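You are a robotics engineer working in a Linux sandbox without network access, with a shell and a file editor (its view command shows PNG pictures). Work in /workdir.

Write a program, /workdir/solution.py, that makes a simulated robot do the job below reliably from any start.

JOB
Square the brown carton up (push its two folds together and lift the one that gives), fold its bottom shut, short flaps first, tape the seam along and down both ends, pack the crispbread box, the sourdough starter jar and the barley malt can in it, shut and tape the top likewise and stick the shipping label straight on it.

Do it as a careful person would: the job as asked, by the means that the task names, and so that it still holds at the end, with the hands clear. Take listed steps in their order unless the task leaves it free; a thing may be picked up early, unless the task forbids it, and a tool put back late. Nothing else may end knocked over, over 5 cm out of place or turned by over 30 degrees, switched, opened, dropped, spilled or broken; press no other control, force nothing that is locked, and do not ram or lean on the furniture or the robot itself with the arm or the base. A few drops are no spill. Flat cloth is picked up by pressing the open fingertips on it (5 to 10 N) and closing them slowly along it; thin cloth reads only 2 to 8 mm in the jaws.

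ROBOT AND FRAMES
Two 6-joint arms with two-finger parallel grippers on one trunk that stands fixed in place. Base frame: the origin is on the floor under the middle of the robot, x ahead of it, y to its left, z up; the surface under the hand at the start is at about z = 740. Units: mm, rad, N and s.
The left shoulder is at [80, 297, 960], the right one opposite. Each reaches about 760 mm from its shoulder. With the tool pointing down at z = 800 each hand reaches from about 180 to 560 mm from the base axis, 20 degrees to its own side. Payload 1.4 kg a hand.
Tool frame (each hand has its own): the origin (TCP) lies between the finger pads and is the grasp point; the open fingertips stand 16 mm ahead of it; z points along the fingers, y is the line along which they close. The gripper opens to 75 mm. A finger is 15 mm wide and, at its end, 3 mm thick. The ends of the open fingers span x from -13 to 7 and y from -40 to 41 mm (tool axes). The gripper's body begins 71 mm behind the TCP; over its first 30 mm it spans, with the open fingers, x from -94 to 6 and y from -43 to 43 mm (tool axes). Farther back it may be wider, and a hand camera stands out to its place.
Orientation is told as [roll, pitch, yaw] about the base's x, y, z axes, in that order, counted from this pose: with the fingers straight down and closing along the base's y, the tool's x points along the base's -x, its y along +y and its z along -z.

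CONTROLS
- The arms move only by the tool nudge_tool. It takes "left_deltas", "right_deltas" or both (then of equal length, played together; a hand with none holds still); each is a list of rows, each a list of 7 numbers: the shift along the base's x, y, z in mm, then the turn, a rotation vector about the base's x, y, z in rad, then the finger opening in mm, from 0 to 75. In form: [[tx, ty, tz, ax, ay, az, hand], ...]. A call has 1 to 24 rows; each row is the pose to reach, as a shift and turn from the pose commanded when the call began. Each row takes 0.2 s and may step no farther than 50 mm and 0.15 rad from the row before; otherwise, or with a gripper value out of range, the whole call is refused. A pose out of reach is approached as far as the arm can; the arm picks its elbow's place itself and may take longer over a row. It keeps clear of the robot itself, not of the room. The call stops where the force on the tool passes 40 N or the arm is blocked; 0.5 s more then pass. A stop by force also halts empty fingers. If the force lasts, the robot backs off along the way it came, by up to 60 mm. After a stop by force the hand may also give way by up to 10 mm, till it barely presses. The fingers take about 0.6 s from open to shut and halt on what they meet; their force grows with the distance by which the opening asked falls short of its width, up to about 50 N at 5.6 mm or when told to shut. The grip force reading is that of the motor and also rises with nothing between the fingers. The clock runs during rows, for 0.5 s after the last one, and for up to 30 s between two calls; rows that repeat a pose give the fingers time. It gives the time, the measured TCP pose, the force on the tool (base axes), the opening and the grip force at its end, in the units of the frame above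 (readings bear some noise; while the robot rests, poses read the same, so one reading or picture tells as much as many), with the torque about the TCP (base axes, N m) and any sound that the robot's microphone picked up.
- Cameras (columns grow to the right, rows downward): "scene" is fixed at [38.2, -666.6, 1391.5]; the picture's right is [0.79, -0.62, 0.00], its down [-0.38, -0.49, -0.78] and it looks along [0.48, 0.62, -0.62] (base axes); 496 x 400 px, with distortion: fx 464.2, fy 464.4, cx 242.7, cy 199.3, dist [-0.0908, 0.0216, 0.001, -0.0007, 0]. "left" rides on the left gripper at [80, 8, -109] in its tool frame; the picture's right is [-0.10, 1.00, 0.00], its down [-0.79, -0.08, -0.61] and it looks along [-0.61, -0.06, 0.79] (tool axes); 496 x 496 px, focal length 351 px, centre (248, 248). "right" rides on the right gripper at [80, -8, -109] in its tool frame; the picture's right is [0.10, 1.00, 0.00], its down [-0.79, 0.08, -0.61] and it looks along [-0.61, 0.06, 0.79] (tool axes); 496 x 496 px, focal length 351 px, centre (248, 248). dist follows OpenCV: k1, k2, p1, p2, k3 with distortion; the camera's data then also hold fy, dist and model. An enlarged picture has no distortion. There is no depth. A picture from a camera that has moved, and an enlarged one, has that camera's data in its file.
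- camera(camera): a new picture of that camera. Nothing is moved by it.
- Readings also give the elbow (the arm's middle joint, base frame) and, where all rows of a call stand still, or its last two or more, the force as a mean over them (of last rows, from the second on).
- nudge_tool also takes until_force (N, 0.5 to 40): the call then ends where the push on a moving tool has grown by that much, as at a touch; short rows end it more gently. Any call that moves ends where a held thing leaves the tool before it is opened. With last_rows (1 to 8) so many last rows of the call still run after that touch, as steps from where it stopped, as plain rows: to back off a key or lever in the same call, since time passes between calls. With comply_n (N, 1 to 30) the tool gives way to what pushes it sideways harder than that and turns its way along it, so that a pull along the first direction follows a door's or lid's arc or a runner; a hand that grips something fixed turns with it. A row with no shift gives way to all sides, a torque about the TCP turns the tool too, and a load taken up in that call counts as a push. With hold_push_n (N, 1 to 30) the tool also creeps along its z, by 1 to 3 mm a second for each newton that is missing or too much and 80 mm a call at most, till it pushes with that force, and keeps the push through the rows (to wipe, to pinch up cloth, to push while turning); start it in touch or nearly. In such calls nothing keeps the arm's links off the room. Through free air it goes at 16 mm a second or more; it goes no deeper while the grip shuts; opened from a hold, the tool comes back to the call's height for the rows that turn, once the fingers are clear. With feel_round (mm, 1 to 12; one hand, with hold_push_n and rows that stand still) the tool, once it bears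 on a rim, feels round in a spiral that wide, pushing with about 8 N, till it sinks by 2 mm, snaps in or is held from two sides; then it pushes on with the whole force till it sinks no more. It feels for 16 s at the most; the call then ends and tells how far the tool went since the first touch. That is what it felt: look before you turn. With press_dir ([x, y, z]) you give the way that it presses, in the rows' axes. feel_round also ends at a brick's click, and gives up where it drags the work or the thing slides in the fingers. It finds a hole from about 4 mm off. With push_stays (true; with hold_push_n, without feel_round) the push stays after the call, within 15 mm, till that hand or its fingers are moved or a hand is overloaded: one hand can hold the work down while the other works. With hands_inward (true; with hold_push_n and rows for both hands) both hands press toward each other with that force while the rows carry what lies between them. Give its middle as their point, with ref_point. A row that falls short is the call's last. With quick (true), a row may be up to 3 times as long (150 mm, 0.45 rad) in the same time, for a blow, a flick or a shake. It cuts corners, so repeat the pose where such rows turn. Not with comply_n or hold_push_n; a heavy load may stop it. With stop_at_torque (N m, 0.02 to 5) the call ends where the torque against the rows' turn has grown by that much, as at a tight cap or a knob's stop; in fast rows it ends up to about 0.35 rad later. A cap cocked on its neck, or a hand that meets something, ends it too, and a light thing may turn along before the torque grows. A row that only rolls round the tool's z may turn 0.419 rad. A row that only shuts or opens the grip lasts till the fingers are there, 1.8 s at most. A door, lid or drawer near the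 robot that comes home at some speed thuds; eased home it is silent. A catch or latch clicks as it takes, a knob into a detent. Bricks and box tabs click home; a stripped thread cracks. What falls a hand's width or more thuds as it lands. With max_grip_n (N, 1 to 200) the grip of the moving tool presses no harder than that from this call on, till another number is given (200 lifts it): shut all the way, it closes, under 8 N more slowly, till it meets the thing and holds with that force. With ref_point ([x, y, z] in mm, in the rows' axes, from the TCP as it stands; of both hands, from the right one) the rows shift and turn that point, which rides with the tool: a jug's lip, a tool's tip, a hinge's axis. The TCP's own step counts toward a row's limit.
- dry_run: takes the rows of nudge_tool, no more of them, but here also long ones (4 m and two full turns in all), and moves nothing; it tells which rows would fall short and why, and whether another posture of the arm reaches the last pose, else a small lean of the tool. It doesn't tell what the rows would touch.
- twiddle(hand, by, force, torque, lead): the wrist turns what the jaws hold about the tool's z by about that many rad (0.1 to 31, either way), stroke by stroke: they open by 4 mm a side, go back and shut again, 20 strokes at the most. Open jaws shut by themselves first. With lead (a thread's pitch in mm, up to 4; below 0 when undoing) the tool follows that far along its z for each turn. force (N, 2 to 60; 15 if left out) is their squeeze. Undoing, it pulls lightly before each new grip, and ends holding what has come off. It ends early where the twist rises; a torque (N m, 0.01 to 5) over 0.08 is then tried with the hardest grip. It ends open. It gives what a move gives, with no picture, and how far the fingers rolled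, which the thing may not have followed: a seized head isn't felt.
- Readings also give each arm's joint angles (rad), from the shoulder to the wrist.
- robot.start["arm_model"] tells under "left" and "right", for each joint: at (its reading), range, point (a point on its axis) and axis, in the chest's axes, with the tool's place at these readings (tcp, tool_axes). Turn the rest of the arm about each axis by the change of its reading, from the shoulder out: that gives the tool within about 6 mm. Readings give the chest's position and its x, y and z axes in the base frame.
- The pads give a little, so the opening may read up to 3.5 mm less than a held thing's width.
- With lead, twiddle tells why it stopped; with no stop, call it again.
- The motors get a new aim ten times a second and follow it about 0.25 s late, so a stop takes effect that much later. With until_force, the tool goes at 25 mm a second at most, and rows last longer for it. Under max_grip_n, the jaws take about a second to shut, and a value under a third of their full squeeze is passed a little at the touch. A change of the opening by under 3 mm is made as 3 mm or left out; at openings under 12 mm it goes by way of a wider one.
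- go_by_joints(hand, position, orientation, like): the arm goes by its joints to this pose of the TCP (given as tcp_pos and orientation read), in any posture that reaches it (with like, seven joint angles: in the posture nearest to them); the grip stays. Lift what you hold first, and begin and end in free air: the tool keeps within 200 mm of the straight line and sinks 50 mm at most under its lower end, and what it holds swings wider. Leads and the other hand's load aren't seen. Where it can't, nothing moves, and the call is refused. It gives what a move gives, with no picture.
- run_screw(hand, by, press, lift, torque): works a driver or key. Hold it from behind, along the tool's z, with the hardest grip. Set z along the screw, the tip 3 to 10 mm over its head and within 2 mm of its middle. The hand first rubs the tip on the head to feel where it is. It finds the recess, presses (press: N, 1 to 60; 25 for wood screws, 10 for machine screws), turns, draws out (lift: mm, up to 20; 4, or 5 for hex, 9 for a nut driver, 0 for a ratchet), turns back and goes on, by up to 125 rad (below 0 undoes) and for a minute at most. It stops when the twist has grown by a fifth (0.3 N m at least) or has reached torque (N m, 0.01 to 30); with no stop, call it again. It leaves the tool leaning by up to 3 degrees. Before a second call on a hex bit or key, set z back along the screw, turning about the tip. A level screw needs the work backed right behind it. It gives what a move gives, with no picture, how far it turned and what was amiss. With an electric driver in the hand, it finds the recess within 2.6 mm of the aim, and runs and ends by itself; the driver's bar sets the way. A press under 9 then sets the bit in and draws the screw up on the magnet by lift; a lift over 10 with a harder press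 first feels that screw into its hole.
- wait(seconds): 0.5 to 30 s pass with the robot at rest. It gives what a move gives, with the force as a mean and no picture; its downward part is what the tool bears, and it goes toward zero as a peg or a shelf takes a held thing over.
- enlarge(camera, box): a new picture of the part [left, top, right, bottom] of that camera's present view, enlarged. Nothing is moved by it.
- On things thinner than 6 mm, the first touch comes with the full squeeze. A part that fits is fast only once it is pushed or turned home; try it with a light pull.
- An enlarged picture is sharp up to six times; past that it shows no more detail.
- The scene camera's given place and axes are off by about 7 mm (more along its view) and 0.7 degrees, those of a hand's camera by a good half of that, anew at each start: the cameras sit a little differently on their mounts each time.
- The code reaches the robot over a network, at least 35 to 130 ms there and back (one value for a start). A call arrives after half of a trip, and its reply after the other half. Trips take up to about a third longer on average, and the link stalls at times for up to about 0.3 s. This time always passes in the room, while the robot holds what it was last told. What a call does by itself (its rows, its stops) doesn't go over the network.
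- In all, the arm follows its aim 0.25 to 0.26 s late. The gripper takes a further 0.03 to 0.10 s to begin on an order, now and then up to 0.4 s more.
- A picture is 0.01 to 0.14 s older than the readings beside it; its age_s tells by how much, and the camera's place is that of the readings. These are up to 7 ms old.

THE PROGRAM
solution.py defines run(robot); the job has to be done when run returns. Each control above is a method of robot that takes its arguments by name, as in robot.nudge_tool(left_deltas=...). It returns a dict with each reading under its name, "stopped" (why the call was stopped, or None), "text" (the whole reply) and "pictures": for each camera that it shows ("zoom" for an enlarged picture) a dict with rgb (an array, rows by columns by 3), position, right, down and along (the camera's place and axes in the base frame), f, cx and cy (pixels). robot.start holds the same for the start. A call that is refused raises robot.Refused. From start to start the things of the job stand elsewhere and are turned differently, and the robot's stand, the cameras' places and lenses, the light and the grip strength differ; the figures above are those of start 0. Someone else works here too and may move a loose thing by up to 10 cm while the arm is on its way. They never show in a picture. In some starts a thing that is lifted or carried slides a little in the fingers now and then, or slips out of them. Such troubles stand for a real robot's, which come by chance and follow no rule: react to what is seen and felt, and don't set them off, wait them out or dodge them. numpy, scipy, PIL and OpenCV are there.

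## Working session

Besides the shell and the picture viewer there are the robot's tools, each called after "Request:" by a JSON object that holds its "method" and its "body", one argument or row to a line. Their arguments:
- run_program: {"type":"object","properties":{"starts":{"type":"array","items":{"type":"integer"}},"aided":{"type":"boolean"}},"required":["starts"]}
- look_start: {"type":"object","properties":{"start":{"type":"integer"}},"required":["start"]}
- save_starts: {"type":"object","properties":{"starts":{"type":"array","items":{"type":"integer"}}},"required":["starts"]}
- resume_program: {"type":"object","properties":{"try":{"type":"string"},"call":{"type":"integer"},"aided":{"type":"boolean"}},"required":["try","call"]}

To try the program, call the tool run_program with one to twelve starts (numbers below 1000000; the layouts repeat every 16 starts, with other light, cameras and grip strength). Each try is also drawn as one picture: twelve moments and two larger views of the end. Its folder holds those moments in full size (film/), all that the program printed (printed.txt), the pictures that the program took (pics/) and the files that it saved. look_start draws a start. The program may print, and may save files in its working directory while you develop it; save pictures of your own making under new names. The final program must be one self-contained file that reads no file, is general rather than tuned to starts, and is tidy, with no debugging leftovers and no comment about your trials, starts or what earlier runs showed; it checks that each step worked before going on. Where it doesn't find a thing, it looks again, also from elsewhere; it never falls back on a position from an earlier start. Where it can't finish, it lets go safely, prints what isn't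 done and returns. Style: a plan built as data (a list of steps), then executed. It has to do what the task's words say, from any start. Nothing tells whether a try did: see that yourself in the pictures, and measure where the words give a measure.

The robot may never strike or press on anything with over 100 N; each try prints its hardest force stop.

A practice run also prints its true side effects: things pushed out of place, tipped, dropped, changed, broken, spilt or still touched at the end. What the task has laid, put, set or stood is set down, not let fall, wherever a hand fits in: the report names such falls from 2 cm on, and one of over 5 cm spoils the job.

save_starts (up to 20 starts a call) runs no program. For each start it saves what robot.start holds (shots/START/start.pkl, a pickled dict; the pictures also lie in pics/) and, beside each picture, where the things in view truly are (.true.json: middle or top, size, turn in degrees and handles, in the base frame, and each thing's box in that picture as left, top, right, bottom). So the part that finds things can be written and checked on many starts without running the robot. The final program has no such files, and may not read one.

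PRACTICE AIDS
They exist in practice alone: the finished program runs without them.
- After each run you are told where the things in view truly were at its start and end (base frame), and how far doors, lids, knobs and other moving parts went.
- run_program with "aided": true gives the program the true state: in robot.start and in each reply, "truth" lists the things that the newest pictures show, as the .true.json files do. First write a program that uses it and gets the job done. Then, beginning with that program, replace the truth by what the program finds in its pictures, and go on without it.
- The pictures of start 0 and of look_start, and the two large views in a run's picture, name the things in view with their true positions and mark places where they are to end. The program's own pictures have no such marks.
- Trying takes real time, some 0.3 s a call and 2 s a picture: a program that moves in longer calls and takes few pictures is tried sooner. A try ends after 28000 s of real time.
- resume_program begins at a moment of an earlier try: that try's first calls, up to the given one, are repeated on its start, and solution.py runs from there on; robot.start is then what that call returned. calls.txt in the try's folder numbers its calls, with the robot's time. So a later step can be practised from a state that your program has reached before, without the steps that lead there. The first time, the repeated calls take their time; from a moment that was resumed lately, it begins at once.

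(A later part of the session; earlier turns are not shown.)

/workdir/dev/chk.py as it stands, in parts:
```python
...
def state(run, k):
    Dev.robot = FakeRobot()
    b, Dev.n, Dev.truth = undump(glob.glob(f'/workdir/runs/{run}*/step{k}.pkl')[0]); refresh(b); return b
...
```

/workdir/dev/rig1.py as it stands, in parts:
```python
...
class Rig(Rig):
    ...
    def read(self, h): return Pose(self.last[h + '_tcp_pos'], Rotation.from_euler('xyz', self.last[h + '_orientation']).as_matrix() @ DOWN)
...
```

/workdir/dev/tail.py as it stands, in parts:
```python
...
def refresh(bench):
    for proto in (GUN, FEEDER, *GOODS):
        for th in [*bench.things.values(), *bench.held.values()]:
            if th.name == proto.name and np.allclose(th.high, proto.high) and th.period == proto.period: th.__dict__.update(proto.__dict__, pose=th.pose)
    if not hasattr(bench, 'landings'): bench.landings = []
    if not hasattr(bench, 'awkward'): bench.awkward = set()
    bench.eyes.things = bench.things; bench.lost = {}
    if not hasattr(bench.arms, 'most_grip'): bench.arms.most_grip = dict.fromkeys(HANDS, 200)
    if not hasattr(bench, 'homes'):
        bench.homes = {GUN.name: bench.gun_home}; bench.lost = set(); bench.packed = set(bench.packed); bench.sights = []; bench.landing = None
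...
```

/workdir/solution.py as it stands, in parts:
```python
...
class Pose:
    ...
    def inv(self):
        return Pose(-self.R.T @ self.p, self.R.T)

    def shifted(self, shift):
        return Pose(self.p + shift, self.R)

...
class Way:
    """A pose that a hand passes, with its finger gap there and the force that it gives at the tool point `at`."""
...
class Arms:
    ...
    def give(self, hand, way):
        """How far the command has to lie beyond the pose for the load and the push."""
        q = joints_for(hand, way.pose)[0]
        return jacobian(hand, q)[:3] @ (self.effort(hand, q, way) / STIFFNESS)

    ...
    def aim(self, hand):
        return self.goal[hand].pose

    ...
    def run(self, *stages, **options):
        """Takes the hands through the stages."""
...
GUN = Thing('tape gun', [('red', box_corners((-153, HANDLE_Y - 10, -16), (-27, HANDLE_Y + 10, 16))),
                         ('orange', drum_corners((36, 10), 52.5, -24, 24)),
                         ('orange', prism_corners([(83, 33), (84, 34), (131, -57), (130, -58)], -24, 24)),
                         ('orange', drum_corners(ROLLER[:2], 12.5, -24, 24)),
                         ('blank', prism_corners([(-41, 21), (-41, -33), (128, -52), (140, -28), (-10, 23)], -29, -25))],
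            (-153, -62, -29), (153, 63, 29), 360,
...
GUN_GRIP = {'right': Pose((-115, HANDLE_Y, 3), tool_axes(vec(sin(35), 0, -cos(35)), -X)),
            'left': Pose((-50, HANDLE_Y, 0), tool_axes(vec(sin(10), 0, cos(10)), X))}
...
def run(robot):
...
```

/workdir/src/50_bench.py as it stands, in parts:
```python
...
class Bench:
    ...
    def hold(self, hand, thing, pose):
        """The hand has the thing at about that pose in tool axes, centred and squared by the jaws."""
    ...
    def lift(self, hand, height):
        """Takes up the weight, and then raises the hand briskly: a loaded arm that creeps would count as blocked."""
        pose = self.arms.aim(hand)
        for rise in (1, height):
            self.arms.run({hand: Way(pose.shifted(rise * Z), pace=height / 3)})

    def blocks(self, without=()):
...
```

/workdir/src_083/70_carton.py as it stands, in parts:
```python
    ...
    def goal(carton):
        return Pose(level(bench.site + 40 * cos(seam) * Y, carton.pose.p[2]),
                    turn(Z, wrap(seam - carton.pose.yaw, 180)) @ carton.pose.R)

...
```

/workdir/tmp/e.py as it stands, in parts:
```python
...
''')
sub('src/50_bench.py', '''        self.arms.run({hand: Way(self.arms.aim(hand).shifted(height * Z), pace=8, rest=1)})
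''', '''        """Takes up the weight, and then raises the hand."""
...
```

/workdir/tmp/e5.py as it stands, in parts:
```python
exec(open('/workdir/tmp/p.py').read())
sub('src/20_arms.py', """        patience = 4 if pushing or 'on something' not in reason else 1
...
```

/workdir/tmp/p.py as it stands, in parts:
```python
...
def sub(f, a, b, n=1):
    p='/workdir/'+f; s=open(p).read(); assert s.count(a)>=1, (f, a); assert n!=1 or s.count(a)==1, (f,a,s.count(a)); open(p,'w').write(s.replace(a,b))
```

```bash
cd /workdir; cat src/85_pack.py; sed -n 150,200p dev/tail.py; cat dev/exp_full.py
```

```text
# ---------------------------------------------------------------- packing

ASIDE = mirrored(270, 280, 1000, -50, 15, 0)
OVER_FLAPS = 190.0


def best_taken(bench, hand, thing, grip):
    """Of the turns that leave the thing looking the same, the one that suits the grip best."""
    twins = [thing.moved(thing.pose.turned(Z, angle)) for angle in range(0, 360, thing.period or 15)]
    return max(twins, key=lambda twin: min(30.0, grip_ease(bench, hand, twin, grip))
               - 0.02 * abs(wrap(twin.pose.yaw - bearing(twin.pose.p - FOOT[hand]))))


def handy_spot(bench, hand, good, grip):
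    """A free spot near the good where it is easy to take with that grip."""
    others = bench.blocks([good.name])[1:]

    def merit(spot):
        stood = good.moved(lying(*spot, bearing(spot - FOOT[hand])))
        room = min(off_block(stood.pose(good.balls[:, :3]), good.balls[:, 3], *part) for part in others)
        return min(room - 15, grip_ease(bench, hand, stood, grip), 25.0) - 0.03 * norm(spot - good.pose.p)

    return max((vec(x, y, TABLE - good.low[2]) for x in np.arange(max(bench.edge + 65, NEAREST), 580, 30)
                for y in np.arange(bench.ends[0] + 25, bench.ends[1] - 20, 30) if y * SIDE[hand] > 150), key=merit)


def is_in_carton(bench, good, place):
    """Whether a good that has slipped at that place, over the carton, shows in it or is nowhere else to be seen."""
    floor = bench.carton.floor()
    if np.any(np.abs(floor.inv()(place)[:2]) > (LONG / 2 + 10, WIDE / 2 + 10)):
        return False
    mouth = floor(np.array([(x, y, 168) for x in range(-96, 97, 4) for y in range(-60, 61, 4)]))
    shown = max(np.nansum(bench.eyes.shade([view], mouth, good.shapes[0][0]) > 0.6) for view in bench.sights)
    return shown > 12 or not bench.retrieve(good.name)


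def corner_jar(bench):
    """Closed fingertips push the jar into the far left corner, where open ones have no room; the left hand backs the wall."""
    def inside(x, y, height, lean=42, side=0, pace=10, rest=0):
        return {'right': Way(bench.carton.floor() * placed(vec(x, y, height), down(0, lean, side)), 0, pace=pace, rest=rest)}

    def backing(out, pace=12):
        return {'left': Way(bench.carton.floor() * placed(vec(62, WIDE / 2 + CARD + out, 45), down(-15, 25, -40)), 0, pace=pace)}

    if CAN.name in bench.packed:
        return
    bring_round(bench)
    approach(bench, lambda carton: [{**inside(74, -8, 243, 56), 'left': Way(ASIDE['left'], 75)}])
    bench.go(backing(35))
    bench.arms.run(backing(10), backing(1.5, 4), inside(78, -16, 160), inside(72, -24, 95), inside(64, -24, 18),
                   inside(68, -5, 18, side=4, pace=5), inside(74, 16, 18, side=8, pace=4, rest=2))
    if bench.arms.miss('right') > 20:
        raise Trouble('the jar does not go into the corner')
    bench.arms.run(inside(64, -8, 22), inside(70, -8, 100), inside(78, -8, 160), inside(74, -8, 243, 56), backing(40))


def pack(bench, good, hand, lean, entry, place, shift=0.0):
    """Lowers a good between the flaps at `entry` (x, y, yaw on the carton's floor) and brings it to `place` (x, y)."""
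    arms, other = bench.arms, OTHER[hand]
    if good.name in bench.packed:
        return
    bring_round(bench)
    bench.go({other: Way(ASIDE[other], 75)})
    grip = Pose((shift, 0, bench.things[good.name].high[2] - 16), down(0, lean))
    for moves_left in (2, 1, 0):
        good = best_taken(bench, hand, bench.things[good.name], grip)
        if not moves_left or good.upright and good.name not in bench.awkward and grip_ease(bench, hand, good, grip) > 0:
            break
        bench.awkward.discard(good.name)
        move_aside(bench, good, handy_spot(bench, hand, good, grip))
    bench.awkward.add(good.name)
    take(bench, hand, good, grip)
    bench.awkward.discard(good.name)
    bench.lift(hand, 30)

    def over(carton, height, slant=0.0):
        foot = carton.floor() * lying(*entry[:2], height + good.high[0] * sin(slant), entry[2])
        return {hand: Way(foot * Pose(R=turn(Y, -slant)) * Pose(-good.low[2] * Z) * bench.held[hand].pose.inv(), pace=10)}

    approach(bench, lambda carton: [{**over(carton, OVER_FLAPS, 14), other: Way(ASIDE[other])}])
    floor, ways_in = bench.carton.floor(), [over(bench.carton, *station) for station in ((OVER_FLAPS, 14), (115,), (50,))]
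    arms.run(*ways_in)
    if arms.miss(hand) > 20:
        raise Trouble(f'the {good.name} does not go in')
    set_down(bench, hand, floor * lying(*place, -good.low[2], entry[2]), good.width + 8, 60 * Z)
    bench.packed.add(bench.things.pop(good.name).name)
    arms.run(*ways_in[1::-1])
    if resume:
        bench, Dev.n, Dev.truth = undump(glob.glob(f'/workdir/runs/{resume[0]}*/step{resume[1]}.pkl')[0]); Dev.arms = bench.arms
        refresh(bench)
        if not first and plan == list(PLAN): first = int(str(resume[1]).split('_')[0])
    else: bench = Bench(robot); Dev.arms = bench.arms
    began, times = [], collections.Counter()
    def mark(k, name):
        bench.arms.reply = {a: b for a, b in bench.arms.reply.items() if a != 'pictures'}
        sights, bench.sights = bench.sights, []
        dump((bench, Dev.n, Dev.truth), f'step{k}{"_%d" % times[k] if times[k] else ""}.pkl'); times[k] += 1; bench.sights = sights
        print(f"== step {k} after call {Dev.n} clock {bench.arms.reply['clock']} real {time.time() - Dev.t0:.0f}", name)
    def wrapped(k, step):
        def action(b, **kw):
            if k < first and not began: return
            began.append(k); mark(k, step.name)
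            try: step.action(b, **kw)
            except Exception as e:
                print('TROUBLE', k, repr(e)[:150], ' < '.join(f'{f.name}:{f.lineno}' for f in traceback.extract_tb(e.__traceback__)[:0:-1])); box(); raise
            if Dev.least[0] < 0.12: print('   least room step', k, '%.2f %s J%d' % Dev.least)
            Dev.least = (9,)
            if step.action is survey:
                print('edge', bench.edge, 'ends', f1(bench.ends))
                for th in bench.things.values(): print('  ', truth_line(th), 'm=%.2f' % th.match)
        return step._replace(action=action)
    try: left = carry_out(bench, [wrapped(k, s) for k, s in enumerate(plan[:stop])], (Trouble, robot.Refused, ValueError))
    except Exception: print('Error', traceback.format_exc()[-900:]); left = ['crash']
    mark(min(stop, len(plan)) if not left else 99, 'END' + (' FAILED' if left else ''))
    return bench
_recover = recover
def recover(bench):
    print(f'== recover after call {Dev.n}'); _recover(bench); print('   recovered; held', {h: t.name for h, t in bench.held.items()}, 'packed', bench.packed)
_check_tape = check_tape
def tape_log(bench):
    carton = bench.carton
    strip = [(along, 1) for along in range(-100, 101, 20)] + [(LONG / 2 + CARD, -drop) for drop in (15, 25, 35)]
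    for name, acr in (('on', (-12, -6, 6, 12)), ('off', (-55, -48, 48, 55))):
        spots = carton.lid()(np.array([[(along, across, height) for across in acr] for along, height in strip]))
        for v in bench.sights: print('   tape', name, v.camera, (100 * np.nan_to_num(bench.eyes.shade([v], spots, 'orange')).mean(1)).astype(int))
def check_tape(bench):
    try: _check_tape(bench)
    except Trouble as e:
        print('TROUBLE (ignored)', e)
    tape_log(bench)
PLAN = [s._replace(action=check_tape) if s.action is _check_tape else s for s in PLAN]
def goods(b):
    T = true_carton(); F = b.carton.moved(T[0]).floor() if T else b.carton.floor()
    for g in GOODS:
        t = Dev.truth.get(g.name)
        if t and g.name in b.packed: print('    goods', g.name, f1(F.inv()(vec(*t['centre']))), true_of(g.name))
def tell(b):
    sheet(sum([draw(b.carton, [b.eyes.hand_view(h)], b.arms.errors) for h in HANDS], []) + draw(b.carton, [b.eyes.scene_view(b.carton.pose.p, 400)], b.arms.errors), f'see{Dev.n:03d}.jpg', scale=0.8)
TRIES = 3
_tumble = tumble
def traced(bench, **kw):
    Dev.trace = kw['end_up'] == BOTTOM
    try: _tumble(bench, **kw)
    finally: Dev.trace = False
PLAN = [s._replace(action=traced) if s.action is _tumble else s for s in PLAN]
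def run(robot):
    dev_plan(robot)
```

```bash
cd /workdir; python3 - <<'E'
exec(open('/workdir/tmp/p.py').read())
sub('src/50_bench.py', '''        """Takes up the weight, and then raises the hand briskly: a loaded arm that creeps would count as blocked."""
        pose = self.arms.aim(hand)
        for rise in (1, height):
            self.arms.run({hand: Way(pose.shifted(rise * Z), pace=height / 3)})
''', '''        """Takes up part of the weight, and then raises the hand briskly: a loaded arm that creeps would count as blocked."""
        pose, load = self.arms.aim(hand), self.arms.load[hand]
        self.arms.run({hand: Way(pose.shifted(Z), None, -0.4 * load.weight * Z, load.middle)})
        self.arms.run({hand: Way(pose.shifted(height * Z), pace=height / 3)})
''')
sub('dev/tail.py', "    if not hasattr(bench, 'landings')", "    if not hasattr(bench, 'prise_height'): bench.prise_height = 9.5\n    if not hasattr(bench, 'landings')")
E
cat > tmp/l5.py <<'E'
exec(open('/workdir/dev/chk.py').read())
b = state('121_start123', 17); a = b.arms
g = b.things[GUN.name]; pose = g.pose * GUN_GRIP['right']
a.goal['right'] = Way(pose); b.hold('right', g, GUN_GRIP['right'].inv())
for share in (1, 0.4, 0):
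    print(share, a.give('right', Way(pose, None, -share * 4.4 * Z, a.load['right'].middle)))
E
python3 tmp/l5.py; timeout 500 python3 dev/dry.py 11 2>&1 | tail -5; rm -rf src_121; cp -r src src_121; dev/build final; python3 -m pyflakes solution.py 2>&1 | head; wc solution.py
```

```text
1 [0. 0. 0.]
0.4 [23.2  1.3 23.8]
0 [38.7  2.1 39.7]
dry 11 calls 510 pictures 144 sim s 848 cpu 35
   least room step 4 0.11 r J4
2555 lines
python3.13: No module named pyflakes
  2555  15301 126253 solution.py
```

Request:
{"method": "run_program", "body": {
  "starts": [128,131,132,133,134,136,139,140,141,143]
}}

```text
start 128: the program ran to its end; ended at 1015 s after 559 calls; force stops 0; side effects: none; picture: runs/122_start128/film.png
truly, at the start (base frame, mm): crispbread box middle [314.0, 205.0, 773.0], turned -85.0 degrees; brown carton inside top [468.0, 148.0, 818.0], turned -87.0 degrees; sourdough starter jar middle [312.0, -245.0, 776.0], turned -141.0 degrees; barley malt can middle [451.0, -432.0, 775.0], turned -88.0 degrees; shipping label middle [594.0, 367.0, 815.0], turned -102.0 degrees; bakery door lever middle [139.0, 636.0, 1021.0], turned to -0.0 degrees (shut 0.0, open 40.0); brown carton back bottom flap middle [431.0, -4.0, 751.0], turned to 0.0 degrees (shut 90.0, open 0.0); brown carton back wall middle [519.0, 1.0, 751.0], turned to 178.0 degrees (shut 90.0, open 0.0); brown carton front bottom flap middle [423.0, 146.0, 742.0], turned to 0.0 degrees (shut 90.0, open 0.0); brown carton left bottom flap middle [426.0, 181.0, 748.0], turned to 0.0 degrees (shut 90.0, open 0.0); bakery door middle [-150.0, 636.0, 999.0], turned to 0.0 degrees (shut 0.0, open 100.0); brown carton back top flap middle [608.0, 5.0, 751.0], turned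 to 0.0 degrees (shut 90.0, open 0.0); label feeder middle [620.0, 362.0, 777.0], turned -102.0 degrees
truly, at the end (base frame, mm): brown carton middle [411.0, 102.0, 792.0], turned 32.0 degrees; shipping label middle [438.0, 67.0, 845.0], turned -59.0 degrees; bakery door lever middle [139.0, 636.0, 1021.0], turned to -0.0 degrees (shut 0.0, open 40.0); brown carton front top flap middle [431.0, 69.0, 843.0], turned to 90.2 degrees (shut 90.0, open 0.0); brown carton left wall middle [359.0, -20.0, 792.0], turned to 87.5 degrees (shut 90.0, open 0.0); brown carton left top flap middle [390.0, 1.0, 837.0], turned to 93.9 degrees (shut 90.0, open 0.0); brown carton right top flap middle [517.0, 75.0, 839.0], turned to 89.9 degrees (shut 90.0, open 0.0); red tape gun middle [567.0, -294.0, 769.0], turned 9.0 degrees; brown carton back top flap middle [477.0, 7.0, 843.0], turned to 90.0 degrees (shut 90.0, open 0.0); brown carton right wall middle [549.0, 97.0, 792.0], turned to 87.5 degrees (shut 90.0, open 0.0); brown carton back wall middle [497.0, -26.0, 792.0], turned to 92.5 degrees (shut 90.0, open 0.0); label feeder middle [620.0, 362.0, 777.0], turned -102.0 degrees
truly, parts that move: bakery door lever turns from 0 (shut) to 40 (open) degrees: -0 at the start, -0 to -0 on the way, -0 at the end; brown carton back bottom flap turns from 90 (shut) to 0 (open) degrees: 0 at the start, 0 to 90.4 on the way, 90 at the end; brown carton back wall turns from 90 (shut) to 0 (open) degrees: 178 at the start, 48.8 to 178 on the way, 92.5 at the end; brown carton front bottom flap turns from 90 (shut) to 0 (open) degrees: 0 at the start, -0.2 to 90.4 on the way, 90 at the end; brown carton left bottom flap turns from 90 (shut) to 0 (open) degrees: 0 at the start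, 0 to 172 on the way, 91.2 at the end; bakery door turns from 0 (shut) to 100 (open) degrees: 0 at the start, 0 to 0 on the way, 0 at the end; brown carton back top flap turns from 90 (shut) to 0 (open) degrees: 0 at the start, -0.9 to 90.3 on the way, 90 at the end; brown carton left wall turns from 90 (shut) to 0 (open) degrees: 2 at the start, 2 to 131.2 on the way, 87.5 at the end
The carton is packed, taped and labelled.

start 131: the program ran to its end; ended at 1003 s after 548 calls; force stops 0; side effects: none; picture: runs/122_start131/film.png
truly, at the start (base frame, mm): brown carton middle [447.0, 54.0, 742.0], turned -78.0 degrees; crispbread box middle [525.0, 353.0, 773.0], turned 63.0 degrees; brown carton inside top [404.0, 44.0, 818.0], turned -78.0 degrees; sourdough starter jar middle [387.0, -282.0, 776.0], turned -125.0 degrees; barley malt can middle [420.0, -404.0, 775.0], turned -34.0 degrees; shipping label middle [682.0, 290.0, 815.0], turned -84.0 degrees; brown carton back bottom flap middle [393.0, -112.0, 751.0], turned to 0.0 degrees (shut 90.0, open 0.0); brown carton left bottom flap middle [357.0, 70.0, 748.0], turned to 0.0 degrees (shut 90.0, open 0.0); brown carton right bottom flap middle [404.0, -145.0, 744.0], turned to -0.0 degrees (shut 90.0, open 0.0); brown carton front bottom flap middle [361.0, 35.0, 742.0], turned to 0.0 degrees (shut 90.0, open 0.0); brown carton left wall middle [440.0, 88.0, 748.0], turned to 2.0 degrees (shut 90.0, open 0.0); brown carton back wall middle [480.0, -93.0, 751.0], turned to 178.0 degrees (shut 90.0, open 0.0); brown carton right wall middle [487.0, -127.0, 744.0], turned to 2.0 degrees (shut 90.0, open 0.0); brown carton left top flap middle [523.0, 106.0, 748.0], turned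 to 0.0 degrees (shut 90.0, open 0.0); brown carton front top flap middle [534.0, 73.0, 742.0], turned to 0.0 degrees (shut 90.0, open 0.0); brown carton back top flap middle [566.0, -73.0, 751.0], turned to 0.0 degrees (shut 90.0, open 0.0)
truly, at the end (base frame, mm): brown carton middle [409.0, 96.0, 792.0], turned 32.0 degrees; shipping label middle [437.0, 67.0, 845.0], turned -58.0 degrees; brown carton front top flap middle [429.0, 63.0, 843.0], turned to 90.2 degrees (shut 90.0, open 0.0); brown carton left wall middle [358.0, -27.0, 792.0], turned to 87.5 degrees (shut 90.0, open 0.0); brown carton left top flap middle [389.0, -5.0, 837.0], turned to 93.1 degrees (shut 90.0, open 0.0); bakery door middle [-100.0, 536.0, 999.0], turned to 0.0 degrees (shut 0.0, open 100.0); brown carton right top flap middle [516.0, 70.0, 839.0], turned to 89.9 degrees (shut 90.0, open 0.0); brown carton back top flap middle [476.0, 1.0, 843.0], turned to 90.0 degrees (shut 90.0, open 0.0); brown carton right wall middle [547.0, 92.0, 792.0], turned to 87.5 degrees (shut 90.0, open 0.0); brown carton back wall middle [496.0, -31.0, 792.0], turned to 92.5 degrees (shut 90.0, open 0.0)
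truly, parts that move: brown carton back bottom flap turns from 90 (shut) to 0 (open) degrees: 0 at the start, 0 to 90.5 on the way, 90 at the end; brown carton left bottom flap turns from 90 (shut) to 0 (open) degrees: 0 at the start, 0 to 172 on the way, 91.3 at the end; brown carton right bottom flap turns from 90 (shut) to 0 (open) degrees: -0 at the start, -0 to 172 on the way, 89.7 at the end; brown carton front bottom flap turns from 90 (shut) to 0 (open) degrees: 0 at the start, -0.2 to 90.5 on the way, 90 at the end; brown carton left wall turns from 90 (shut) to 0 (open) degrees: 2 at the start, 2 to 135 on the way, 87.5 at the end; brown carton back wall turns from 90 (shut) to 0 (open) degrees: 178 at the start, 45 to 178 on the way, 92.5 at the end; brown carton right wall turns from 90 (shut) to 0 (open) degrees: 2 at the start, 2 to 135 on the way, 87.5 at the end; brown carton left top flap turns from 90 (shut) to 0 (open) degrees: 0 at the start, 0 to 172 on the way, 93.1 at the end
The carton is packed, taped and labelled.

start 132: the program ran to its end; ended at 1035 s after 566 calls; force stops 0; side effects: none; picture: runs/122_start132/film.png
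truly, at the start (base frame, mm): brown carton middle [445.0, 75.0, 742.0], turned -90.0 degrees; crispbread box middle [374.0, 374.0, 773.0], turned -178.0 degrees; brown carton inside top [400.0, 75.0, 818.0], turned -90.0 degrees; sourdough starter jar middle [333.0, -216.0, 776.0], turned -179.0 degrees; barley malt can middle [304.0, -420.0, 775.0], turned 76.0 degrees; shipping label middle [520.0, 345.0, 815.0], turned -90.0 degrees; brown carton left bottom flap middle [360.0, 110.0, 748.0], turned to 0.0 degrees (shut 90.0, open 0.0); brown carton back bottom flap middle [356.0, -75.0, 751.0], turned to 0.0 degrees (shut 90.0, open 0.0); brown carton front bottom flap middle [356.0, 75.0, 742.0], turned to 0.0 degrees (shut 90.0, open 0.0); brown carton left wall middle [445.0, 110.0, 748.0], turned to 2.0 degrees (shut 90.0, open 0.0); brown carton back wall middle [445.0, -75.0, 751.0], turned to 178.0 degrees (shut 90.0, open 0.0); brown carton right wall middle [445.0, -110.0, 744.0], turned to 2.0 degrees (shut 90.0, open 0.0); brown carton left top flap middle [530.0, 110.0, 748.0], turned to 0.0 degrees (shut 90.0, open 0.0); brown carton front top flap middle [534.0, 75.0, 742.0], turned to 0.0 degrees (shut 90.0, open 0.0); brown carton back top flap middle [534.0, -75.0, 751.0], turned to 0.0 degrees (shut 90.0, open 0.0); label feeder middle [546.0, 345.0, 777.0], turned -90.0 degrees
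truly, at the end (base frame, mm): brown carton middle [409.0, 101.0, 792.0], turned 32.0 degrees; shipping label middle [431.0, 67.0, 845.0], turned -57.0 degrees; bakery door lever middle [138.0, 586.0, 1021.0], turned to -0.0 degrees (shut 0.0, open 40.0); brown carton front top flap middle [429.0, 68.0, 843.0], turned to 90.2 degrees (shut 90.0, open 0.0); brown carton left wall middle [357.0, -22.0, 792.0], turned to 87.4 degrees (shut 90.0, open 0.0); label feeder middle [546.0, 345.0, 777.0], turned -90.0 degrees; brown carton left top flap middle [388.0, 0.0, 836.0], turned to 95.3 degrees (shut 90.0, open 0.0); brown carton right top flap middle [516.0, 75.0, 839.0], turned to 89.9 degrees (shut 90.0, open 0.0); red tape gun middle [576.0, -332.0, 769.0], turned 10.0 degrees; brown carton back top flap middle [475.0, 6.0, 843.0], turned to 90.0 degrees (shut 90.0, open 0.0); brown carton right wall middle [547.0, 96.0, 792.0], turned to 87.4 degrees (shut 90.0, open 0.0); brown carton back wall middle [495.0, -26.0, 792.0], turned to 92.6 degrees (shut 90.0, open 0.0)
truly, parts that move: brown carton left bottom flap turns from 90 (shut) to 0 (open) degrees: 0 at the start, 0 to 172 on the way, 91.1 at the end; brown carton back bottom flap turns from 90 (shut) to 0 (open) degrees: 0 at the start, -0.1 to 90.5 on the way, 90 at the end; brown carton front bottom flap turns from 90 (shut) to 0 (open) degrees: 0 at the start, -0.5 to 90.5 on the way, 90 at the end; brown carton left wall turns from 90 (shut) to 0 (open) degrees: 2 at the start, 2 to 135 on the way, 87.4 at the end; brown carton back wall turns from 90 (shut) to 0 (open) degrees: 178 at the start, 45 to 178 on the way, 92.6 at the end; brown carton right wall turns from 90 (shut) to 0 (open) degrees: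 2 at the start, 2 to 135 on the way, 87.4 at the end; brown carton left top flap turns from 90 (shut) to 0 (open) degrees: 0 at the start, 0 to 172 on the way, 95.3 at the end; brown carton front top flap turns from 90 (shut) to 0 (open) degrees: 0 at the start, -1 to 90.4 on the way, 90.2 at the end
The carton is packed, taped and labelled.

start 133: the program ran to its end; ended at 1035 s after 570 calls; force stops 0; side effects: none; picture: runs/122_start133/film.png
truly, at the start (base frame, mm): brown carton middle [413.0, 90.0, 742.0], turned -86.0 degrees; crispbread box middle [372.0, 318.0, 773.0], turned 81.0 degrees; brown carton inside top [368.0, 87.0, 818.0], turned -86.0 degrees; sourdough starter jar middle [368.0, -205.0, 776.0], turned 147.0 degrees; barley malt can middle [381.0, -303.0, 775.0], turned 63.0 degrees; shipping label middle [495.0, 415.0, 815.0], turned -67.0 degrees; brown carton left bottom flap middle [326.0, 119.0, 748.0], turned to 0.0 degrees (shut 90.0, open 0.0); brown carton back bottom flap middle [336.0, -66.0, 751.0], turned to 0.0 degrees (shut 90.0, open 0.0); brown carton front bottom flap middle [324.0, 83.0, 742.0], turned to 0.0 degrees (shut 90.0, open 0.0); brown carton right bottom flap middle [343.0, -101.0, 744.0], turned to -0.0 degrees (shut 90.0, open 0.0); brown carton left wall middle [410.0, 125.0, 748.0], turned to 2.0 degrees (shut 90.0, open 0.0); brown carton back wall middle [425.0, -59.0, 751.0], turned to 178.0 degrees (shut 90.0, open 0.0); brown carton right wall middle [427.0, -94.0, 744.0], turned to 2.0 degrees (shut 90.0, open 0.0); brown carton left top flap middle [495.0, 132.0, 748.0], turned to 0.0 degrees (shut 90.0, open 0.0); brown carton front top flap middle [501.0, 97.0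, 742.0], turned to 0.0 degrees (shut 90.0, open 0.0); brown carton back top flap middle [513.0, -52.0, 751.0], turned to 0.0 degrees (shut 90.0, open 0.0)
truly, at the end (base frame, mm): brown carton middle [406.0, 96.0, 792.0], turned 34.0 degrees; shipping label middle [433.0, 63.0, 845.0], turned -56.0 degrees; bakery door lever middle [138.0, 636.0, 1021.0], turned to -0.0 degrees (shut 0.0, open 40.0); brown carton front top flap middle [427.0, 64.0, 843.0], turned to 90.2 degrees (shut 90.0, open 0.0); label feeder middle [519.0, 425.0, 777.0], turned -67.0 degrees; brown carton left wall middle [359.0, -29.0, 792.0], turned to 87.4 degrees (shut 90.0, open 0.0); brown carton left top flap middle [389.0, -6.0, 837.0], turned to 93.4 degrees (shut 90.0, open 0.0); brown carton right top flap middle [513.0, 74.0, 839.0], turned to 89.9 degrees (shut 90.0, open 0.0); brown carton back top flap middle [476.0, 4.0, 843.0], turned to 90.1 degrees (shut 90.0, open 0.0); brown carton right wall middle [544.0, 96.0, 792.0], turned to 87.4 degrees (shut 90.0, open 0.0); brown carton back wall middle [497.0, -28.0, 792.0], turned to 92.6 degrees (shut 90.0, open 0.0); red tape gun middle [609.0, -273.0, 769.0], turned -10.0 degrees
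truly, parts that move: brown carton left bottom flap turns from 90 (shut) to 0 (open) degrees: 0 at the start, 0 to 172 on the way, 91.4 at the end; brown carton back bottom flap turns from 90 (shut) to 0 (open) degrees: 0 at the start, 0 to 90.5 on the way, 90 at the end; brown carton front bottom flap turns from 90 (shut) to 0 (open) degrees: 0 at the start, -0.6 to 90.4 on the way, 90 at the end; brown carton right bottom flap turns from 90 (shut) to 0 (open) degrees: -0 at the start, -0 to 172 on the way, 89.7 at the end; brown carton left wall turns from 90 (shut) to 0 (open) degrees: 2 at the start, 2 to 135 on the way, 87.4 at the end; brown carton back wall turns from 90 (shut) to 0 (open) degrees: 178 at the start, 45 to 178 on the way, 92.6 at the end; brown carton right wall turns from 90 (shut) to 0 (open) degrees: 2 at the start, 2 to 135 on the way, 87.4 at the end; brown carton left top flap turns from 90 (shut) to 0 (open) degrees: 0 at the start, 0 to 172 on the way, 93.4 at the end
The carton is packed, taped and labelled.

start 134: the program ran to its end; ended at 1018 s after 557 calls; force stops 0; side effects: none; picture: runs/122_start134/film.png
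truly, at the start (base frame, mm): brown carton middle [466.0, -57.0, 742.0], turned -73.0 degrees; crispbread box middle [521.0, 134.0, 773.0], turned 13.0 degrees; brown carton inside top [423.0, -70.0, 818.0], turned -73.0 degrees; sourdough starter jar middle [394.0, -393.0, 776.0], turned -170.0 degrees; barley malt can middle [493.0, -347.0, 775.0], turned -90.0 degrees; shipping label middle [527.0, 293.0, 815.0], turned -90.0 degrees; brown carton left bottom flap middle [374.0, -49.0, 748.0], turned to 0.0 degrees (shut 90.0, open 0.0); brown carton front bottom flap middle [381.0, -83.0, 742.0], turned to 0.0 degrees (shut 90.0, open 0.0); brown carton back bottom flap middle [426.0, -226.0, 751.0], turned to 0.0 degrees (shut 90.0, open 0.0); brown carton left wall middle [455.0, -23.0, 748.0], turned to 2.0 degrees (shut 90.0, open 0.0); brown carton right bottom flap middle [440.0, -259.0, 744.0], turned to -0.0 degrees (shut 90.0, open 0.0); brown carton back wall middle [511.0, -200.0, 751.0], turned to 178.0 degrees (shut 90.0, open 0.0); brown carton left top flap middle [536.0, 2.0, 748.0], turned to 0.0 degrees (shut 90.0, open 0.0); brown carton right wall middle [521.0, -234.0, 744.0], turned to 2.0 degrees (shut 90.0, open 0.0); brown carton front top flap middle [551.0, -30.0, 742.0], turned to 0.0 degrees (shut 90.0, open 0.0); label feeder middle [553.0, 293.0, 777.0], turned -90.0 degrees
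truly, at the end (base frame, mm): brown carton middle [409.0, 92.0, 792.0], turned 34.0 degrees; shipping label middle [433.0, 58.0, 845.0], turned -56.0 degrees; bakery door lever middle [239.0, 486.0, 1021.0], turned to -0.0 degrees (shut 0.0, open 40.0); bakery door middle [-50.0, 486.0, 999.0], turned to 0.0 degrees (shut 0.0, open 100.0); brown carton front top flap middle [430.0, 61.0, 843.0], turned to 90.2 degrees (shut 90.0, open 0.0); brown carton left wall middle [362.0, -32.0, 792.0], turned to 87.5 degrees (shut 90.0, open 0.0); label feeder middle [553.0, 293.0, 777.0], turned -90.0 degrees; brown carton left top flap middle [393.0, -10.0, 836.0], turned to 94.2 degrees (shut 90.0, open 0.0); brown carton front bottom flap middle [430.0, 61.0, 742.0], turned to 90.0 degrees (shut 90.0, open 0.0); brown carton right top flap middle [516.0, 71.0, 839.0], turned to 89.9 degrees (shut 90.0, open 0.0); brown carton back top flap middle [479.0, 0.0, 843.0], turned to 90.0 degrees (shut 90.0, open 0.0); brown carton right wall middle [547.0, 93.0, 792.0], turned to 87.5 degrees (shut 90.0, open 0.0); brown carton back wall middle [500.0, -31.0, 792.0], turned to 92.5 degrees (shut 90.0, open 0.0)
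truly, parts that move: brown carton left bottom flap turns from 90 (shut) to 0 (open) degrees: 0 at the start, 0 to 172 on the way, 98.9 at the end; brown carton front bottom flap turns from 90 (shut) to 0 (open) degrees: 0 at the start, -0.3 to 90.7 on the way, 90 at the end; brown carton back bottom flap turns from 90 (shut) to 0 (open) degrees: 0 at the start, -0.4 to 90.7 on the way, 90 at the end; brown carton left wall turns from 90 (shut) to 0 (open) degrees: 2 at the start, 2 to 135 on the way, 87.5 at the end; brown carton right bottom flap turns from 90 (shut) to 0 (open) degrees: -0 at the start, -0 to 172 on the way, 89.7 at the end; brown carton back wall turns from 90 (shut) to 0 (open) degrees: 178 at the start, 45 to 178 on the way, 92.5 at the end; brown carton left top flap turns from 90 (shut) to 0 (open) degrees: 0 at the start, 0 to 172 on the way, 94.2 at the end; brown carton right wall turns from 90 (shut) to 0 (open) degrees: 2 at the start, 2 to 135 on the way, 87.5 at the end
The carton is packed, taped and labelled.

start 136: the program ran to its end; ended at 1020 s after 576 calls; force stops 0; side effects: none; picture: runs/122_start136/film.png
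truly, at the start (base frame, mm): brown carton middle [409.0, 92.0, 742.0], turned -50.0 degrees; crispbread box middle [342.0, 339.0, 773.0], turned -52.0 degrees; brown carton inside top [375.0, 63.0, 818.0], turned -50.0 degrees; sourdough starter jar middle [450.0, -228.0, 776.0], turned -179.0 degrees; barley malt can middle [320.0, -235.0, 775.0], turned -104.0 degrees; shipping label middle [503.0, 473.0, 815.0], turned -58.0 degrees; brown carton front bottom flap middle [341.0, 35.0, 742.0], turned to 0.0 degrees (shut 90.0, open 0.0); brown carton left bottom flap middle [321.0, 65.0, 748.0], turned to 0.0 degrees (shut 90.0, open 0.0); brown carton left wall middle [387.0, 119.0, 748.0], turned to 2.0 degrees (shut 90.0, open 0.0); brown carton left top flap middle [452.0, 173.0, 748.0], turned to 0.0 degrees (shut 90.0, open 0.0); brown carton back bottom flap middle [436.0, -80.0, 751.0], turned to 0.0 degrees (shut 90.0, open 0.0); brown carton front top flap middle [477.0, 148.0, 742.0], turned to 0.0 degrees (shut 90.0, open 0.0); brown carton right bottom flap middle [462.0, -105.0, 744.0], turned to -0.0 degrees (shut 90.0, open 0.0); brown carton back wall middle [505.0, -24.0, 751.0], turned to 178.0 degrees (shut 90.0, open 0.0); brown carton right wall middle [527.0, -51.0, 744.0], turned to 2.0 degrees (shut 90.0, open 0.0); brown carton back top flap middle [573.0, 33.0, 751.0], turned to 0.0 degrees (shut 90.0, open 0.0)
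truly, at the end (base frame, mm): brown carton middle [410.0, 94.0, 792.0], turned 31.0 degrees; shipping label middle [434.0, 59.0, 845.0], turned -58.0 degrees; brown carton front top flap middle [430.0, 61.0, 843.0], turned to 90.2 degrees (shut 90.0, open 0.0); brown carton left wall middle [357.0, -28.0, 792.0], turned to 87.5 degrees (shut 90.0, open 0.0); brown carton left top flap middle [389.0, -7.0, 836.0], turned to 95.0 degrees (shut 90.0, open 0.0); label feeder middle [525.0, 487.0, 777.0], turned -58.0 degrees; brown carton right top flap middle [516.0, 67.0, 839.0], turned to 89.9 degrees (shut 90.0, open 0.0); brown carton back top flap middle [475.0, -2.0, 843.0], turned to 90.0 degrees (shut 90.0, open 0.0); brown carton back wall middle [495.0, -34.0, 792.0], turned to 92.5 degrees (shut 90.0, open 0.0); brown carton right wall middle [548.0, 88.0, 792.0], turned to 87.5 degrees (shut 90.0, open 0.0)
truly, parts that move: brown carton front bottom flap turns from 90 (shut) to 0 (open) degrees: 0 at the start, -0.2 to 90.5 on the way, 90 at the end; brown carton left bottom flap turns from 90 (shut) to 0 (open) degrees: 0 at the start, 0 to 172 on the way, 91.6 at the end; brown carton left wall turns from 90 (shut) to 0 (open) degrees: 2 at the start, 2 to 132 on the way, 87.5 at the end; brown carton left top flap turns from 90 (shut) to 0 (open) degrees: 0 at the start, 0 to 172 on the way, 95 at the end; brown carton back bottom flap turns from 90 (shut) to 0 (open) degrees: 0 at the start, 0 to 90.5 on the way, 90 at the end; brown carton front top flap turns from 90 (shut) to 0 (open) degrees: 0 at the start, -2.7 to 90.4 on the way, 90.2 at the end; brown carton right bottom flap turns from 90 (shut) to 0 (open) degrees: -0 at the start, -0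 to 172 on the way, 89.7 at the end; brown carton back wall turns from 90 (shut) to 0 (open) degrees: 178 at the start, 48 to 178 on the way, 92.5 at the end
The carton is packed, taped and labelled.

start 139: the program ran to its end; ended at 1047 s after 559 calls; force stops 0; side effects: none; picture: runs/122_start139/film.png
truly, at the start (base frame, mm): brown carton middle [469.0, 126.0, 742.0], turned -26.0 degrees; crispbread box middle [379.0, 398.0, 773.0], turned -132.0 degrees; brown carton inside top [449.0, 86.0, 818.0], turned -26.0 degrees; sourdough starter jar middle [426.0, -380.0, 776.0], turned -8.0 degrees; barley malt can middle [475.0, -271.0, 775.0], turned -49.0 degrees; shipping label middle [526.0, 392.0, 815.0], turned -113.0 degrees; brown carton left top flap middle [475.0, 217.0, 748.0], turned to 0.0 degrees (shut 90.0, open 0.0); brown carton left wall middle [438.0, 141.0, 748.0], turned to 2.0 degrees (shut 90.0, open 0.0); brown carton front top flap middle [509.0, 205.0, 742.0], turned to 0.0 degrees (shut 90.0, open 0.0); brown carton left bottom flap middle [400.0, 65.0, 748.0], turned to 0.0 degrees (shut 90.0, open 0.0); label feeder middle [550.0, 382.0, 777.0], turned -113.0 degrees; brown carton front bottom flap middle [430.0, 46.0, 742.0], turned to 0.1 degrees (shut 90.0, open 0.0); brown carton back top flap middle [643.0, 139.0, 751.0], turned to 0.0 degrees (shut 90.0, open 0.0); brown carton back wall middle [603.0, 59.0, 751.0], turned to 178.0 degrees (shut 90.0, open 0.0); brown carton back bottom flap middle [564.0, -20.0, 751.0], turned to 0.0 degrees (shut 90.0, open 0.0); brown carton right bottom flap middle [597.0, -33.0, 744.0], turned to -0.0 degrees (shut 90.0, open 0.0)
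truly, at the end (base frame, mm): brown carton middle [409.0, 98.0, 792.0], turned 32.0 degrees; shipping label middle [436.0, 65.0, 845.0], turned -58.0 degrees; brown carton front top flap middle [430.0, 66.0, 843.0], turned to 90.2 degrees (shut 90.0, open 0.0); brown carton left wall middle [359.0, -25.0, 792.0], turned to 87.5 degrees (shut 90.0, open 0.0); label feeder middle [550.0, 382.0, 777.0], turned -113.0 degrees; brown carton left top flap middle [390.0, -4.0, 836.0], turned to 94.8 degrees (shut 90.0, open 0.0); brown carton right top flap middle [516.0, 73.0, 839.0], turned to 89.9 degrees (shut 90.0, open 0.0); brown carton back top flap middle [477.0, 4.0, 843.0], turned to 90.0 degrees (shut 90.0, open 0.0); brown carton right wall middle [548.0, 95.0, 792.0], turned to 87.5 degrees (shut 90.0, open 0.0); brown carton back wall middle [497.0, -28.0, 792.0], turned to 92.5 degrees (shut 90.0, open 0.0)
truly, parts that move: brown carton left top flap turns from 90 (shut) to 0 (open) degrees: 0 at the start, 0 to 172 on the way, 94.8 at the end; brown carton left wall turns from 90 (shut) to 0 (open) degrees: 2 at the start, 2 to 135 on the way, 87.5 at the end; brown carton front top flap turns from 90 (shut) to 0 (open) degrees: 0 at the start, -3.1 to 90.4 on the way, 90.2 at the end; brown carton left bottom flap turns from 90 (shut) to 0 (open) degrees: 0 at the start, 0 to 172 on the way, 91.4 at the end; brown carton front bottom flap turns from 90 (shut) to 0 (open) degrees: 0.1 at the start, -0.6 to 90.5 on the way, 90 at the end; brown carton back top flap turns from 90 (shut) to 0 (open) degrees: 0 at the start, -0.1 to 90.3 on the way, 90 at the end; brown carton back wall turns from 90 (shut) to 0 (open) degrees: 178 at the start, 45 to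 178 on the way, 92.5 at the end; brown carton back bottom flap turns from 90 (shut) to 0 (open) degrees: 0 at the start, 0 to 90.5 on the way, 90 at the end
The carton is packed, taped and labelled.

start 140: the program ran to its end; ended at 1052 s after 580 calls; force stops 0; side effects: none; picture: runs/122_start140/film.png
truly, at the start (base frame, mm): crispbread box middle [448.0, 308.0, 773.0], turned -41.0 degrees; brown carton inside top [501.0, 40.0, 818.0], turned -156.0 degrees; sourdough starter jar middle [349.0, -284.0, 776.0], turned -136.0 degrees; barley malt can middle [321.0, -429.0, 775.0], turned 161.0 degrees; shipping label middle [580.0, 315.0, 815.0], turned -95.0 degrees; brown carton right wall middle [349.0, -75.0, 744.0], turned to 2.0 degrees (shut 90.0, open 0.0); brown carton right top flap middle [384.0, -152.0, 744.0], turned to -0.0 degrees (shut 90.0, open 0.0); brown carton back wall middle [382.0, -61.0, 751.0], turned to 178.0 degrees (shut 90.0, open 0.0); brown carton back top flap middle [417.0, -142.0, 751.0], turned to 0.0 degrees (shut 90.0, open 0.0); brown carton right bottom flap middle [316.0, 3.0, 744.0], turned to -0.0 degrees (shut 90.0, open 0.0); brown carton back bottom flap middle [346.0, 21.0, 751.0], turned to 0.0 degrees (shut 90.0, open 0.0); brown carton front bottom flap middle [484.0, 81.0, 742.0], turned to 0.0 degrees (shut 90.0, open 0.0); brown carton left bottom flap middle [517.0, 91.0, 748.0], turned to 0.0 degrees (shut 90.0, open 0.0); brown carton front top flap middle [555.0, -82.0, 742.0], turned to 0.0 degrees (shut 90.0, open 0.0); brown carton left wall middle [551.0, 13.0, 748.0], turned to 2.0 degrees (shut 90.0, open 0.0); brown carton left top flap middle [585.0, -64.0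, 748.0], turned to 0.0 degrees (shut 90.0, open 0.0)
truly, at the end (base frame, mm): brown carton middle [411.0, 95.0, 792.0], turned 32.0 degrees; shipping label middle [435.0, 59.0, 845.0], turned -58.0 degrees; bakery door lever middle [138.0, 536.0, 1021.0], turned to -0.0 degrees (shut 0.0, open 40.0); brown carton front top flap middle [431.0, 62.0, 843.0], turned to 90.2 degrees (shut 90.0, open 0.0); brown carton left wall middle [359.0, -28.0, 792.0], turned to 87.5 degrees (shut 90.0, open 0.0); brown carton left top flap middle [390.0, -6.0, 836.0], turned to 94.8 degrees (shut 90.0, open 0.0); brown carton right top flap middle [517.0, 68.0, 839.0], turned to 89.9 degrees (shut 90.0, open 0.0); label feeder middle [606.0, 313.0, 777.0], turned -95.0 degrees; red tape gun middle [587.0, -355.0, 769.0], turned 2.0 degrees; brown carton back top flap middle [477.0, 0.0, 843.0], turned to 90.0 degrees (shut 90.0, open 0.0); brown carton back wall middle [497.0, -33.0, 792.0], turned to 92.5 degrees (shut 90.0, open 0.0); brown carton right wall middle [549.0, 90.0, 792.0], turned to 87.5 degrees (shut 90.0, open 0.0); bakery door middle [-150.0, 536.0, 999.0], turned to 0.0 degrees (shut 0.0, open 100.0)
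truly, parts that move: brown carton right wall turns from 90 (shut) to 0 (open) degrees: 2 at the start, 2 to 135 on the way, 87.5 at the end; brown carton right top flap turns from 90 (shut) to 0 (open) degrees: -0 at the start, -0 to 105.8 on the way, 89.9 at the end; brown carton back wall turns from 90 (shut) to 0 (open) degrees: 178 at the start, 45 to 178 on the way, 92.5 at the end; brown carton back top flap turns from 90 (shut) to 0 (open) degrees: 0 at the start, -0.9 to 90.3 on the way, 90 at the end; brown carton right bottom flap turns from 90 (shut) to 0 (open) degrees: -0 at the start, -0.1 to 172 on the way, 93 at the end; brown carton back bottom flap turns from 90 (shut) to 0 (open) degrees: 0 at the start, 0 to 90.5 on the way, 90 at the end; brown carton front bottom flap turns from 90 (shut) to 0 (open) degrees: 0 at the start, -0.2 to 90.5 on the way, 90 at the end; brown carton left bottom flap turns from 90 (shut) to 0 (open) degrees: 0 at the start, 0 to 172 on the way, 91.7 at the end
The carton is packed, taped and labelled.

start 141: the program ran to its end; ended at 1108 s after 612 calls; force stops 0; side effects: none; picture: runs/122_start141/film.png
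truly, at the start (base frame, mm): brown carton middle [389.0, 123.0, 742.0], turned -76.0 degrees; crispbread box middle [329.0, 316.0, 773.0], turned 159.0 degrees; brown carton inside top [345.0, 113.0, 818.0], turned -76.0 degrees; sourdough starter jar middle [301.0, -286.0, 776.0], turned -79.0 degrees; barley malt can middle [341.0, -203.0, 775.0], turned -29.0 degrees; shipping label middle [489.0, 364.0, 815.0], turned -119.0 degrees; brown carton back bottom flap middle [339.0, -44.0, 751.0], turned to 0.0 degrees (shut 90.0, open 0.0); brown carton left wall middle [380.0, 157.0, 748.0], turned to 2.0 degrees (shut 90.0, open 0.0); brown carton left bottom flap middle [298.0, 137.0, 748.0], turned to 0.0 degrees (shut 90.0, open 0.0); brown carton front bottom flap middle [303.0, 102.0, 742.0], turned to 0.0 degrees (shut 90.0, open 0.0); brown carton left top flap middle [463.0, 178.0, 748.0], turned to 0.0 degrees (shut 90.0, open 0.0); brown carton back wall middle [425.0, -22.0, 751.0], turned to 178.0 degrees (shut 90.0, open 0.0); brown carton front top flap middle [475.0, 145.0, 742.0], turned to 0.0 degrees (shut 90.0, open 0.0); label feeder middle [511.0, 352.0, 777.0], turned -119.0 degrees; brown carton back top flap middle [511.0, 0.0, 751.0], turned to 0.0 degrees (shut 90.0, open 0.0)
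truly, at the end (base frame, mm): brown carton middle [411.0, 96.0, 792.0], turned 32.0 degrees; shipping label middle [435.0, 59.0, 845.0], turned -58.0 degrees; label feeder middle [512.0, 351.0, 777.0], turned -119.0 degrees; brown carton front top flap middle [431.0, 63.0, 843.0], turned to 90.2 degrees (shut 90.0, open 0.0); brown carton left wall middle [360.0, -27.0, 792.0], turned to 87.5 degrees (shut 90.0, open 0.0); brown carton left top flap middle [391.0, -6.0, 835.0], turned to 95.5 degrees (shut 90.0, open 0.0); brown carton right top flap middle [518.0, 70.0, 839.0], turned to 89.9 degrees (shut 90.0, open 0.0); brown carton back top flap middle [478.0, 1.0, 843.0], turned to 90.0 degrees (shut 90.0, open 0.0); red tape gun middle [587.0, -304.0, 769.0], turned -8.0 degrees; brown carton right wall middle [549.0, 92.0, 792.0], turned to 87.5 degrees (shut 90.0, open 0.0); brown carton back wall middle [498.0, -31.0, 792.0], turned to 92.5 degrees (shut 90.0, open 0.0)
truly, parts that move: brown carton back bottom flap turns from 90 (shut) to 0 (open) degrees: 0 at the start, -1.5 to 90.4 on the way, 90 at the end; brown carton left wall turns from 90 (shut) to 0 (open) degrees: 2 at the start, 2 to 135 on the way, 87.5 at the end; brown carton left bottom flap turns from 90 (shut) to 0 (open) degrees: 0 at the start, 0 to 172 on the way, 90.9 at the end; brown carton front bottom flap turns from 90 (shut) to 0 (open) degrees: 0 at the start, -1.5 to 90.4 on the way, 90 at the end; brown carton left top flap turns from 90 (shut) to 0 (open) degrees: 0 at the start, 0 to 172 on the way, 95.5 at the end; brown carton back wall turns from 90 (shut) to 0 (open) degrees: 178 at the start, 45 to 178 on the way, 92.5 at the end; brown carton front top flap turns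 from 90 (shut) to 0 (open) degrees: 0 at the start, -2.3 to 90.4 on the way, 90.2 at the end; brown carton back top flap turns from 90 (shut) to 0 (open) degrees: 0 at the start, -0.5 to 90.3 on the way, 90 at the end
The carton is packed, taped and labelled.

start 143: the program ran to its end; ended at 975 s after 542 calls; force stops 0; side effects: none; picture: runs/122_start143/film.png
truly, at the start (base frame, mm): brown carton middle [481.0, 179.0, 742.0], turned -83.0 degrees; crispbread box middle [445.0, 465.0, 773.0], turned 142.0 degrees; brown carton inside top [437.0, 173.0, 818.0], turned -83.0 degrees; sourdough starter jar middle [435.0, -206.0, 776.0], turned -59.0 degrees; barley malt can middle [430.0, -399.0, 775.0], turned -2.0 degrees; shipping label middle [552.0, 446.0, 815.0], turned -100.0 degrees; brown carton left bottom flap middle [392.0, 204.0, 748.0], turned to 0.0 degrees (shut 90.0, open 0.0); brown carton front bottom flap middle [393.0, 168.0, 742.0], turned to 0.0 degrees (shut 90.0, open 0.0); brown carton back bottom flap middle [410.0, 19.0, 751.0], turned to 0.0 degrees (shut 90.0, open 0.0); brown carton right bottom flap middle [418.0, -15.0, 744.0], turned to -0.0 degrees (shut 90.0, open 0.0); brown carton left wall middle [477.0, 213.0, 748.0], turned to 2.0 degrees (shut 90.0, open 0.0); brown carton right wall middle [502.0, -5.0, 744.0], turned to 2.0 degrees (shut 90.0, open 0.0); brown carton back wall middle [498.0, 30.0, 751.0], turned to 178.0 degrees (shut 90.0, open 0.0); brown carton left top flap middle [561.0, 223.0, 748.0], turned to 0.0 degrees (shut 90.0, open 0.0); brown carton front top flap middle [569.0, 189.0, 742.0], turned to 0.0 degrees (shut 90.0, open 0.0); label feeder middle [577.0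, 441.0, 777.0], turned -100.0 degrees
truly, at the end (base frame, mm): brown carton middle [410.0, 100.0, 792.0], turned 31.0 degrees; shipping label middle [435.0, 66.0, 845.0], turned -59.0 degrees; bakery door lever middle [239.0, 636.0, 1021.0], turned to -0.0 degrees (shut 0.0, open 40.0); brown carton front top flap middle [430.0, 68.0, 843.0], turned to 90.2 degrees (shut 90.0, open 0.0); brown carton left wall middle [357.0, -22.0, 792.0], turned to 87.4 degrees (shut 90.0, open 0.0); brown carton left top flap middle [388.0, -1.0, 835.0], turned to 95.6 degrees (shut 90.0, open 0.0); brown carton front bottom flap middle [430.0, 68.0, 742.0], turned to 90.0 degrees (shut 90.0, open 0.0); brown carton right top flap middle [516.0, 73.0, 839.0], turned to 89.9 degrees (shut 90.0, open 0.0); label feeder middle [577.0, 441.0, 777.0], turned -100.0 degrees; brown carton back top flap middle [475.0, 5.0, 843.0], turned to 90.0 degrees (shut 90.0, open 0.0); bakery door middle [-50.0, 636.0, 999.0], turned to 0.0 degrees (shut 0.0, open 100.0); brown carton right wall middle [548.0, 94.0, 792.0], turned to 87.4 degrees (shut 90.0, open 0.0); brown carton back wall middle [495.0, -28.0, 792.0], turned to 92.6 degrees (shut 90.0, open 0.0)
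truly, parts that move: brown carton left bottom flap turns from 90 (shut) to 0 (open) degrees: 0 at the start, 0 to 172 on the way, 90.6 at the end; brown carton front bottom flap turns from 90 (shut) to 0 (open) degrees: 0 at the start, -1.3 to 90.4 on the way, 90 at the end; brown carton back bottom flap turns from 90 (shut) to 0 (open) degrees: 0 at the start, -1.3 to 90.4 on the way, 90 at the end; brown carton right bottom flap turns from 90 (shut) to 0 (open) degrees: -0 at the start, -0 to 172 on the way, 89.7 at the end; brown carton left wall turns from 90 (shut) to 0 (open) degrees: 2 at the start, 2 to 135 on the way, 87.4 at the end; brown carton right wall turns from 90 (shut) to 0 (open) degrees: 2 at the start, 2 to 135 on the way, 87.4 at the end; brown carton back wall turns from 90 (shut) to 0 (open) degrees: 178 at the start, 45 to 178 on the way, 92.6 at the end; brown carton left top flap turns from 90 (shut) to 0 (open) degrees: 0 at the start, 0 to 172 on the way, 95.6 at the end
The carton is packed, taped and labelled.
```

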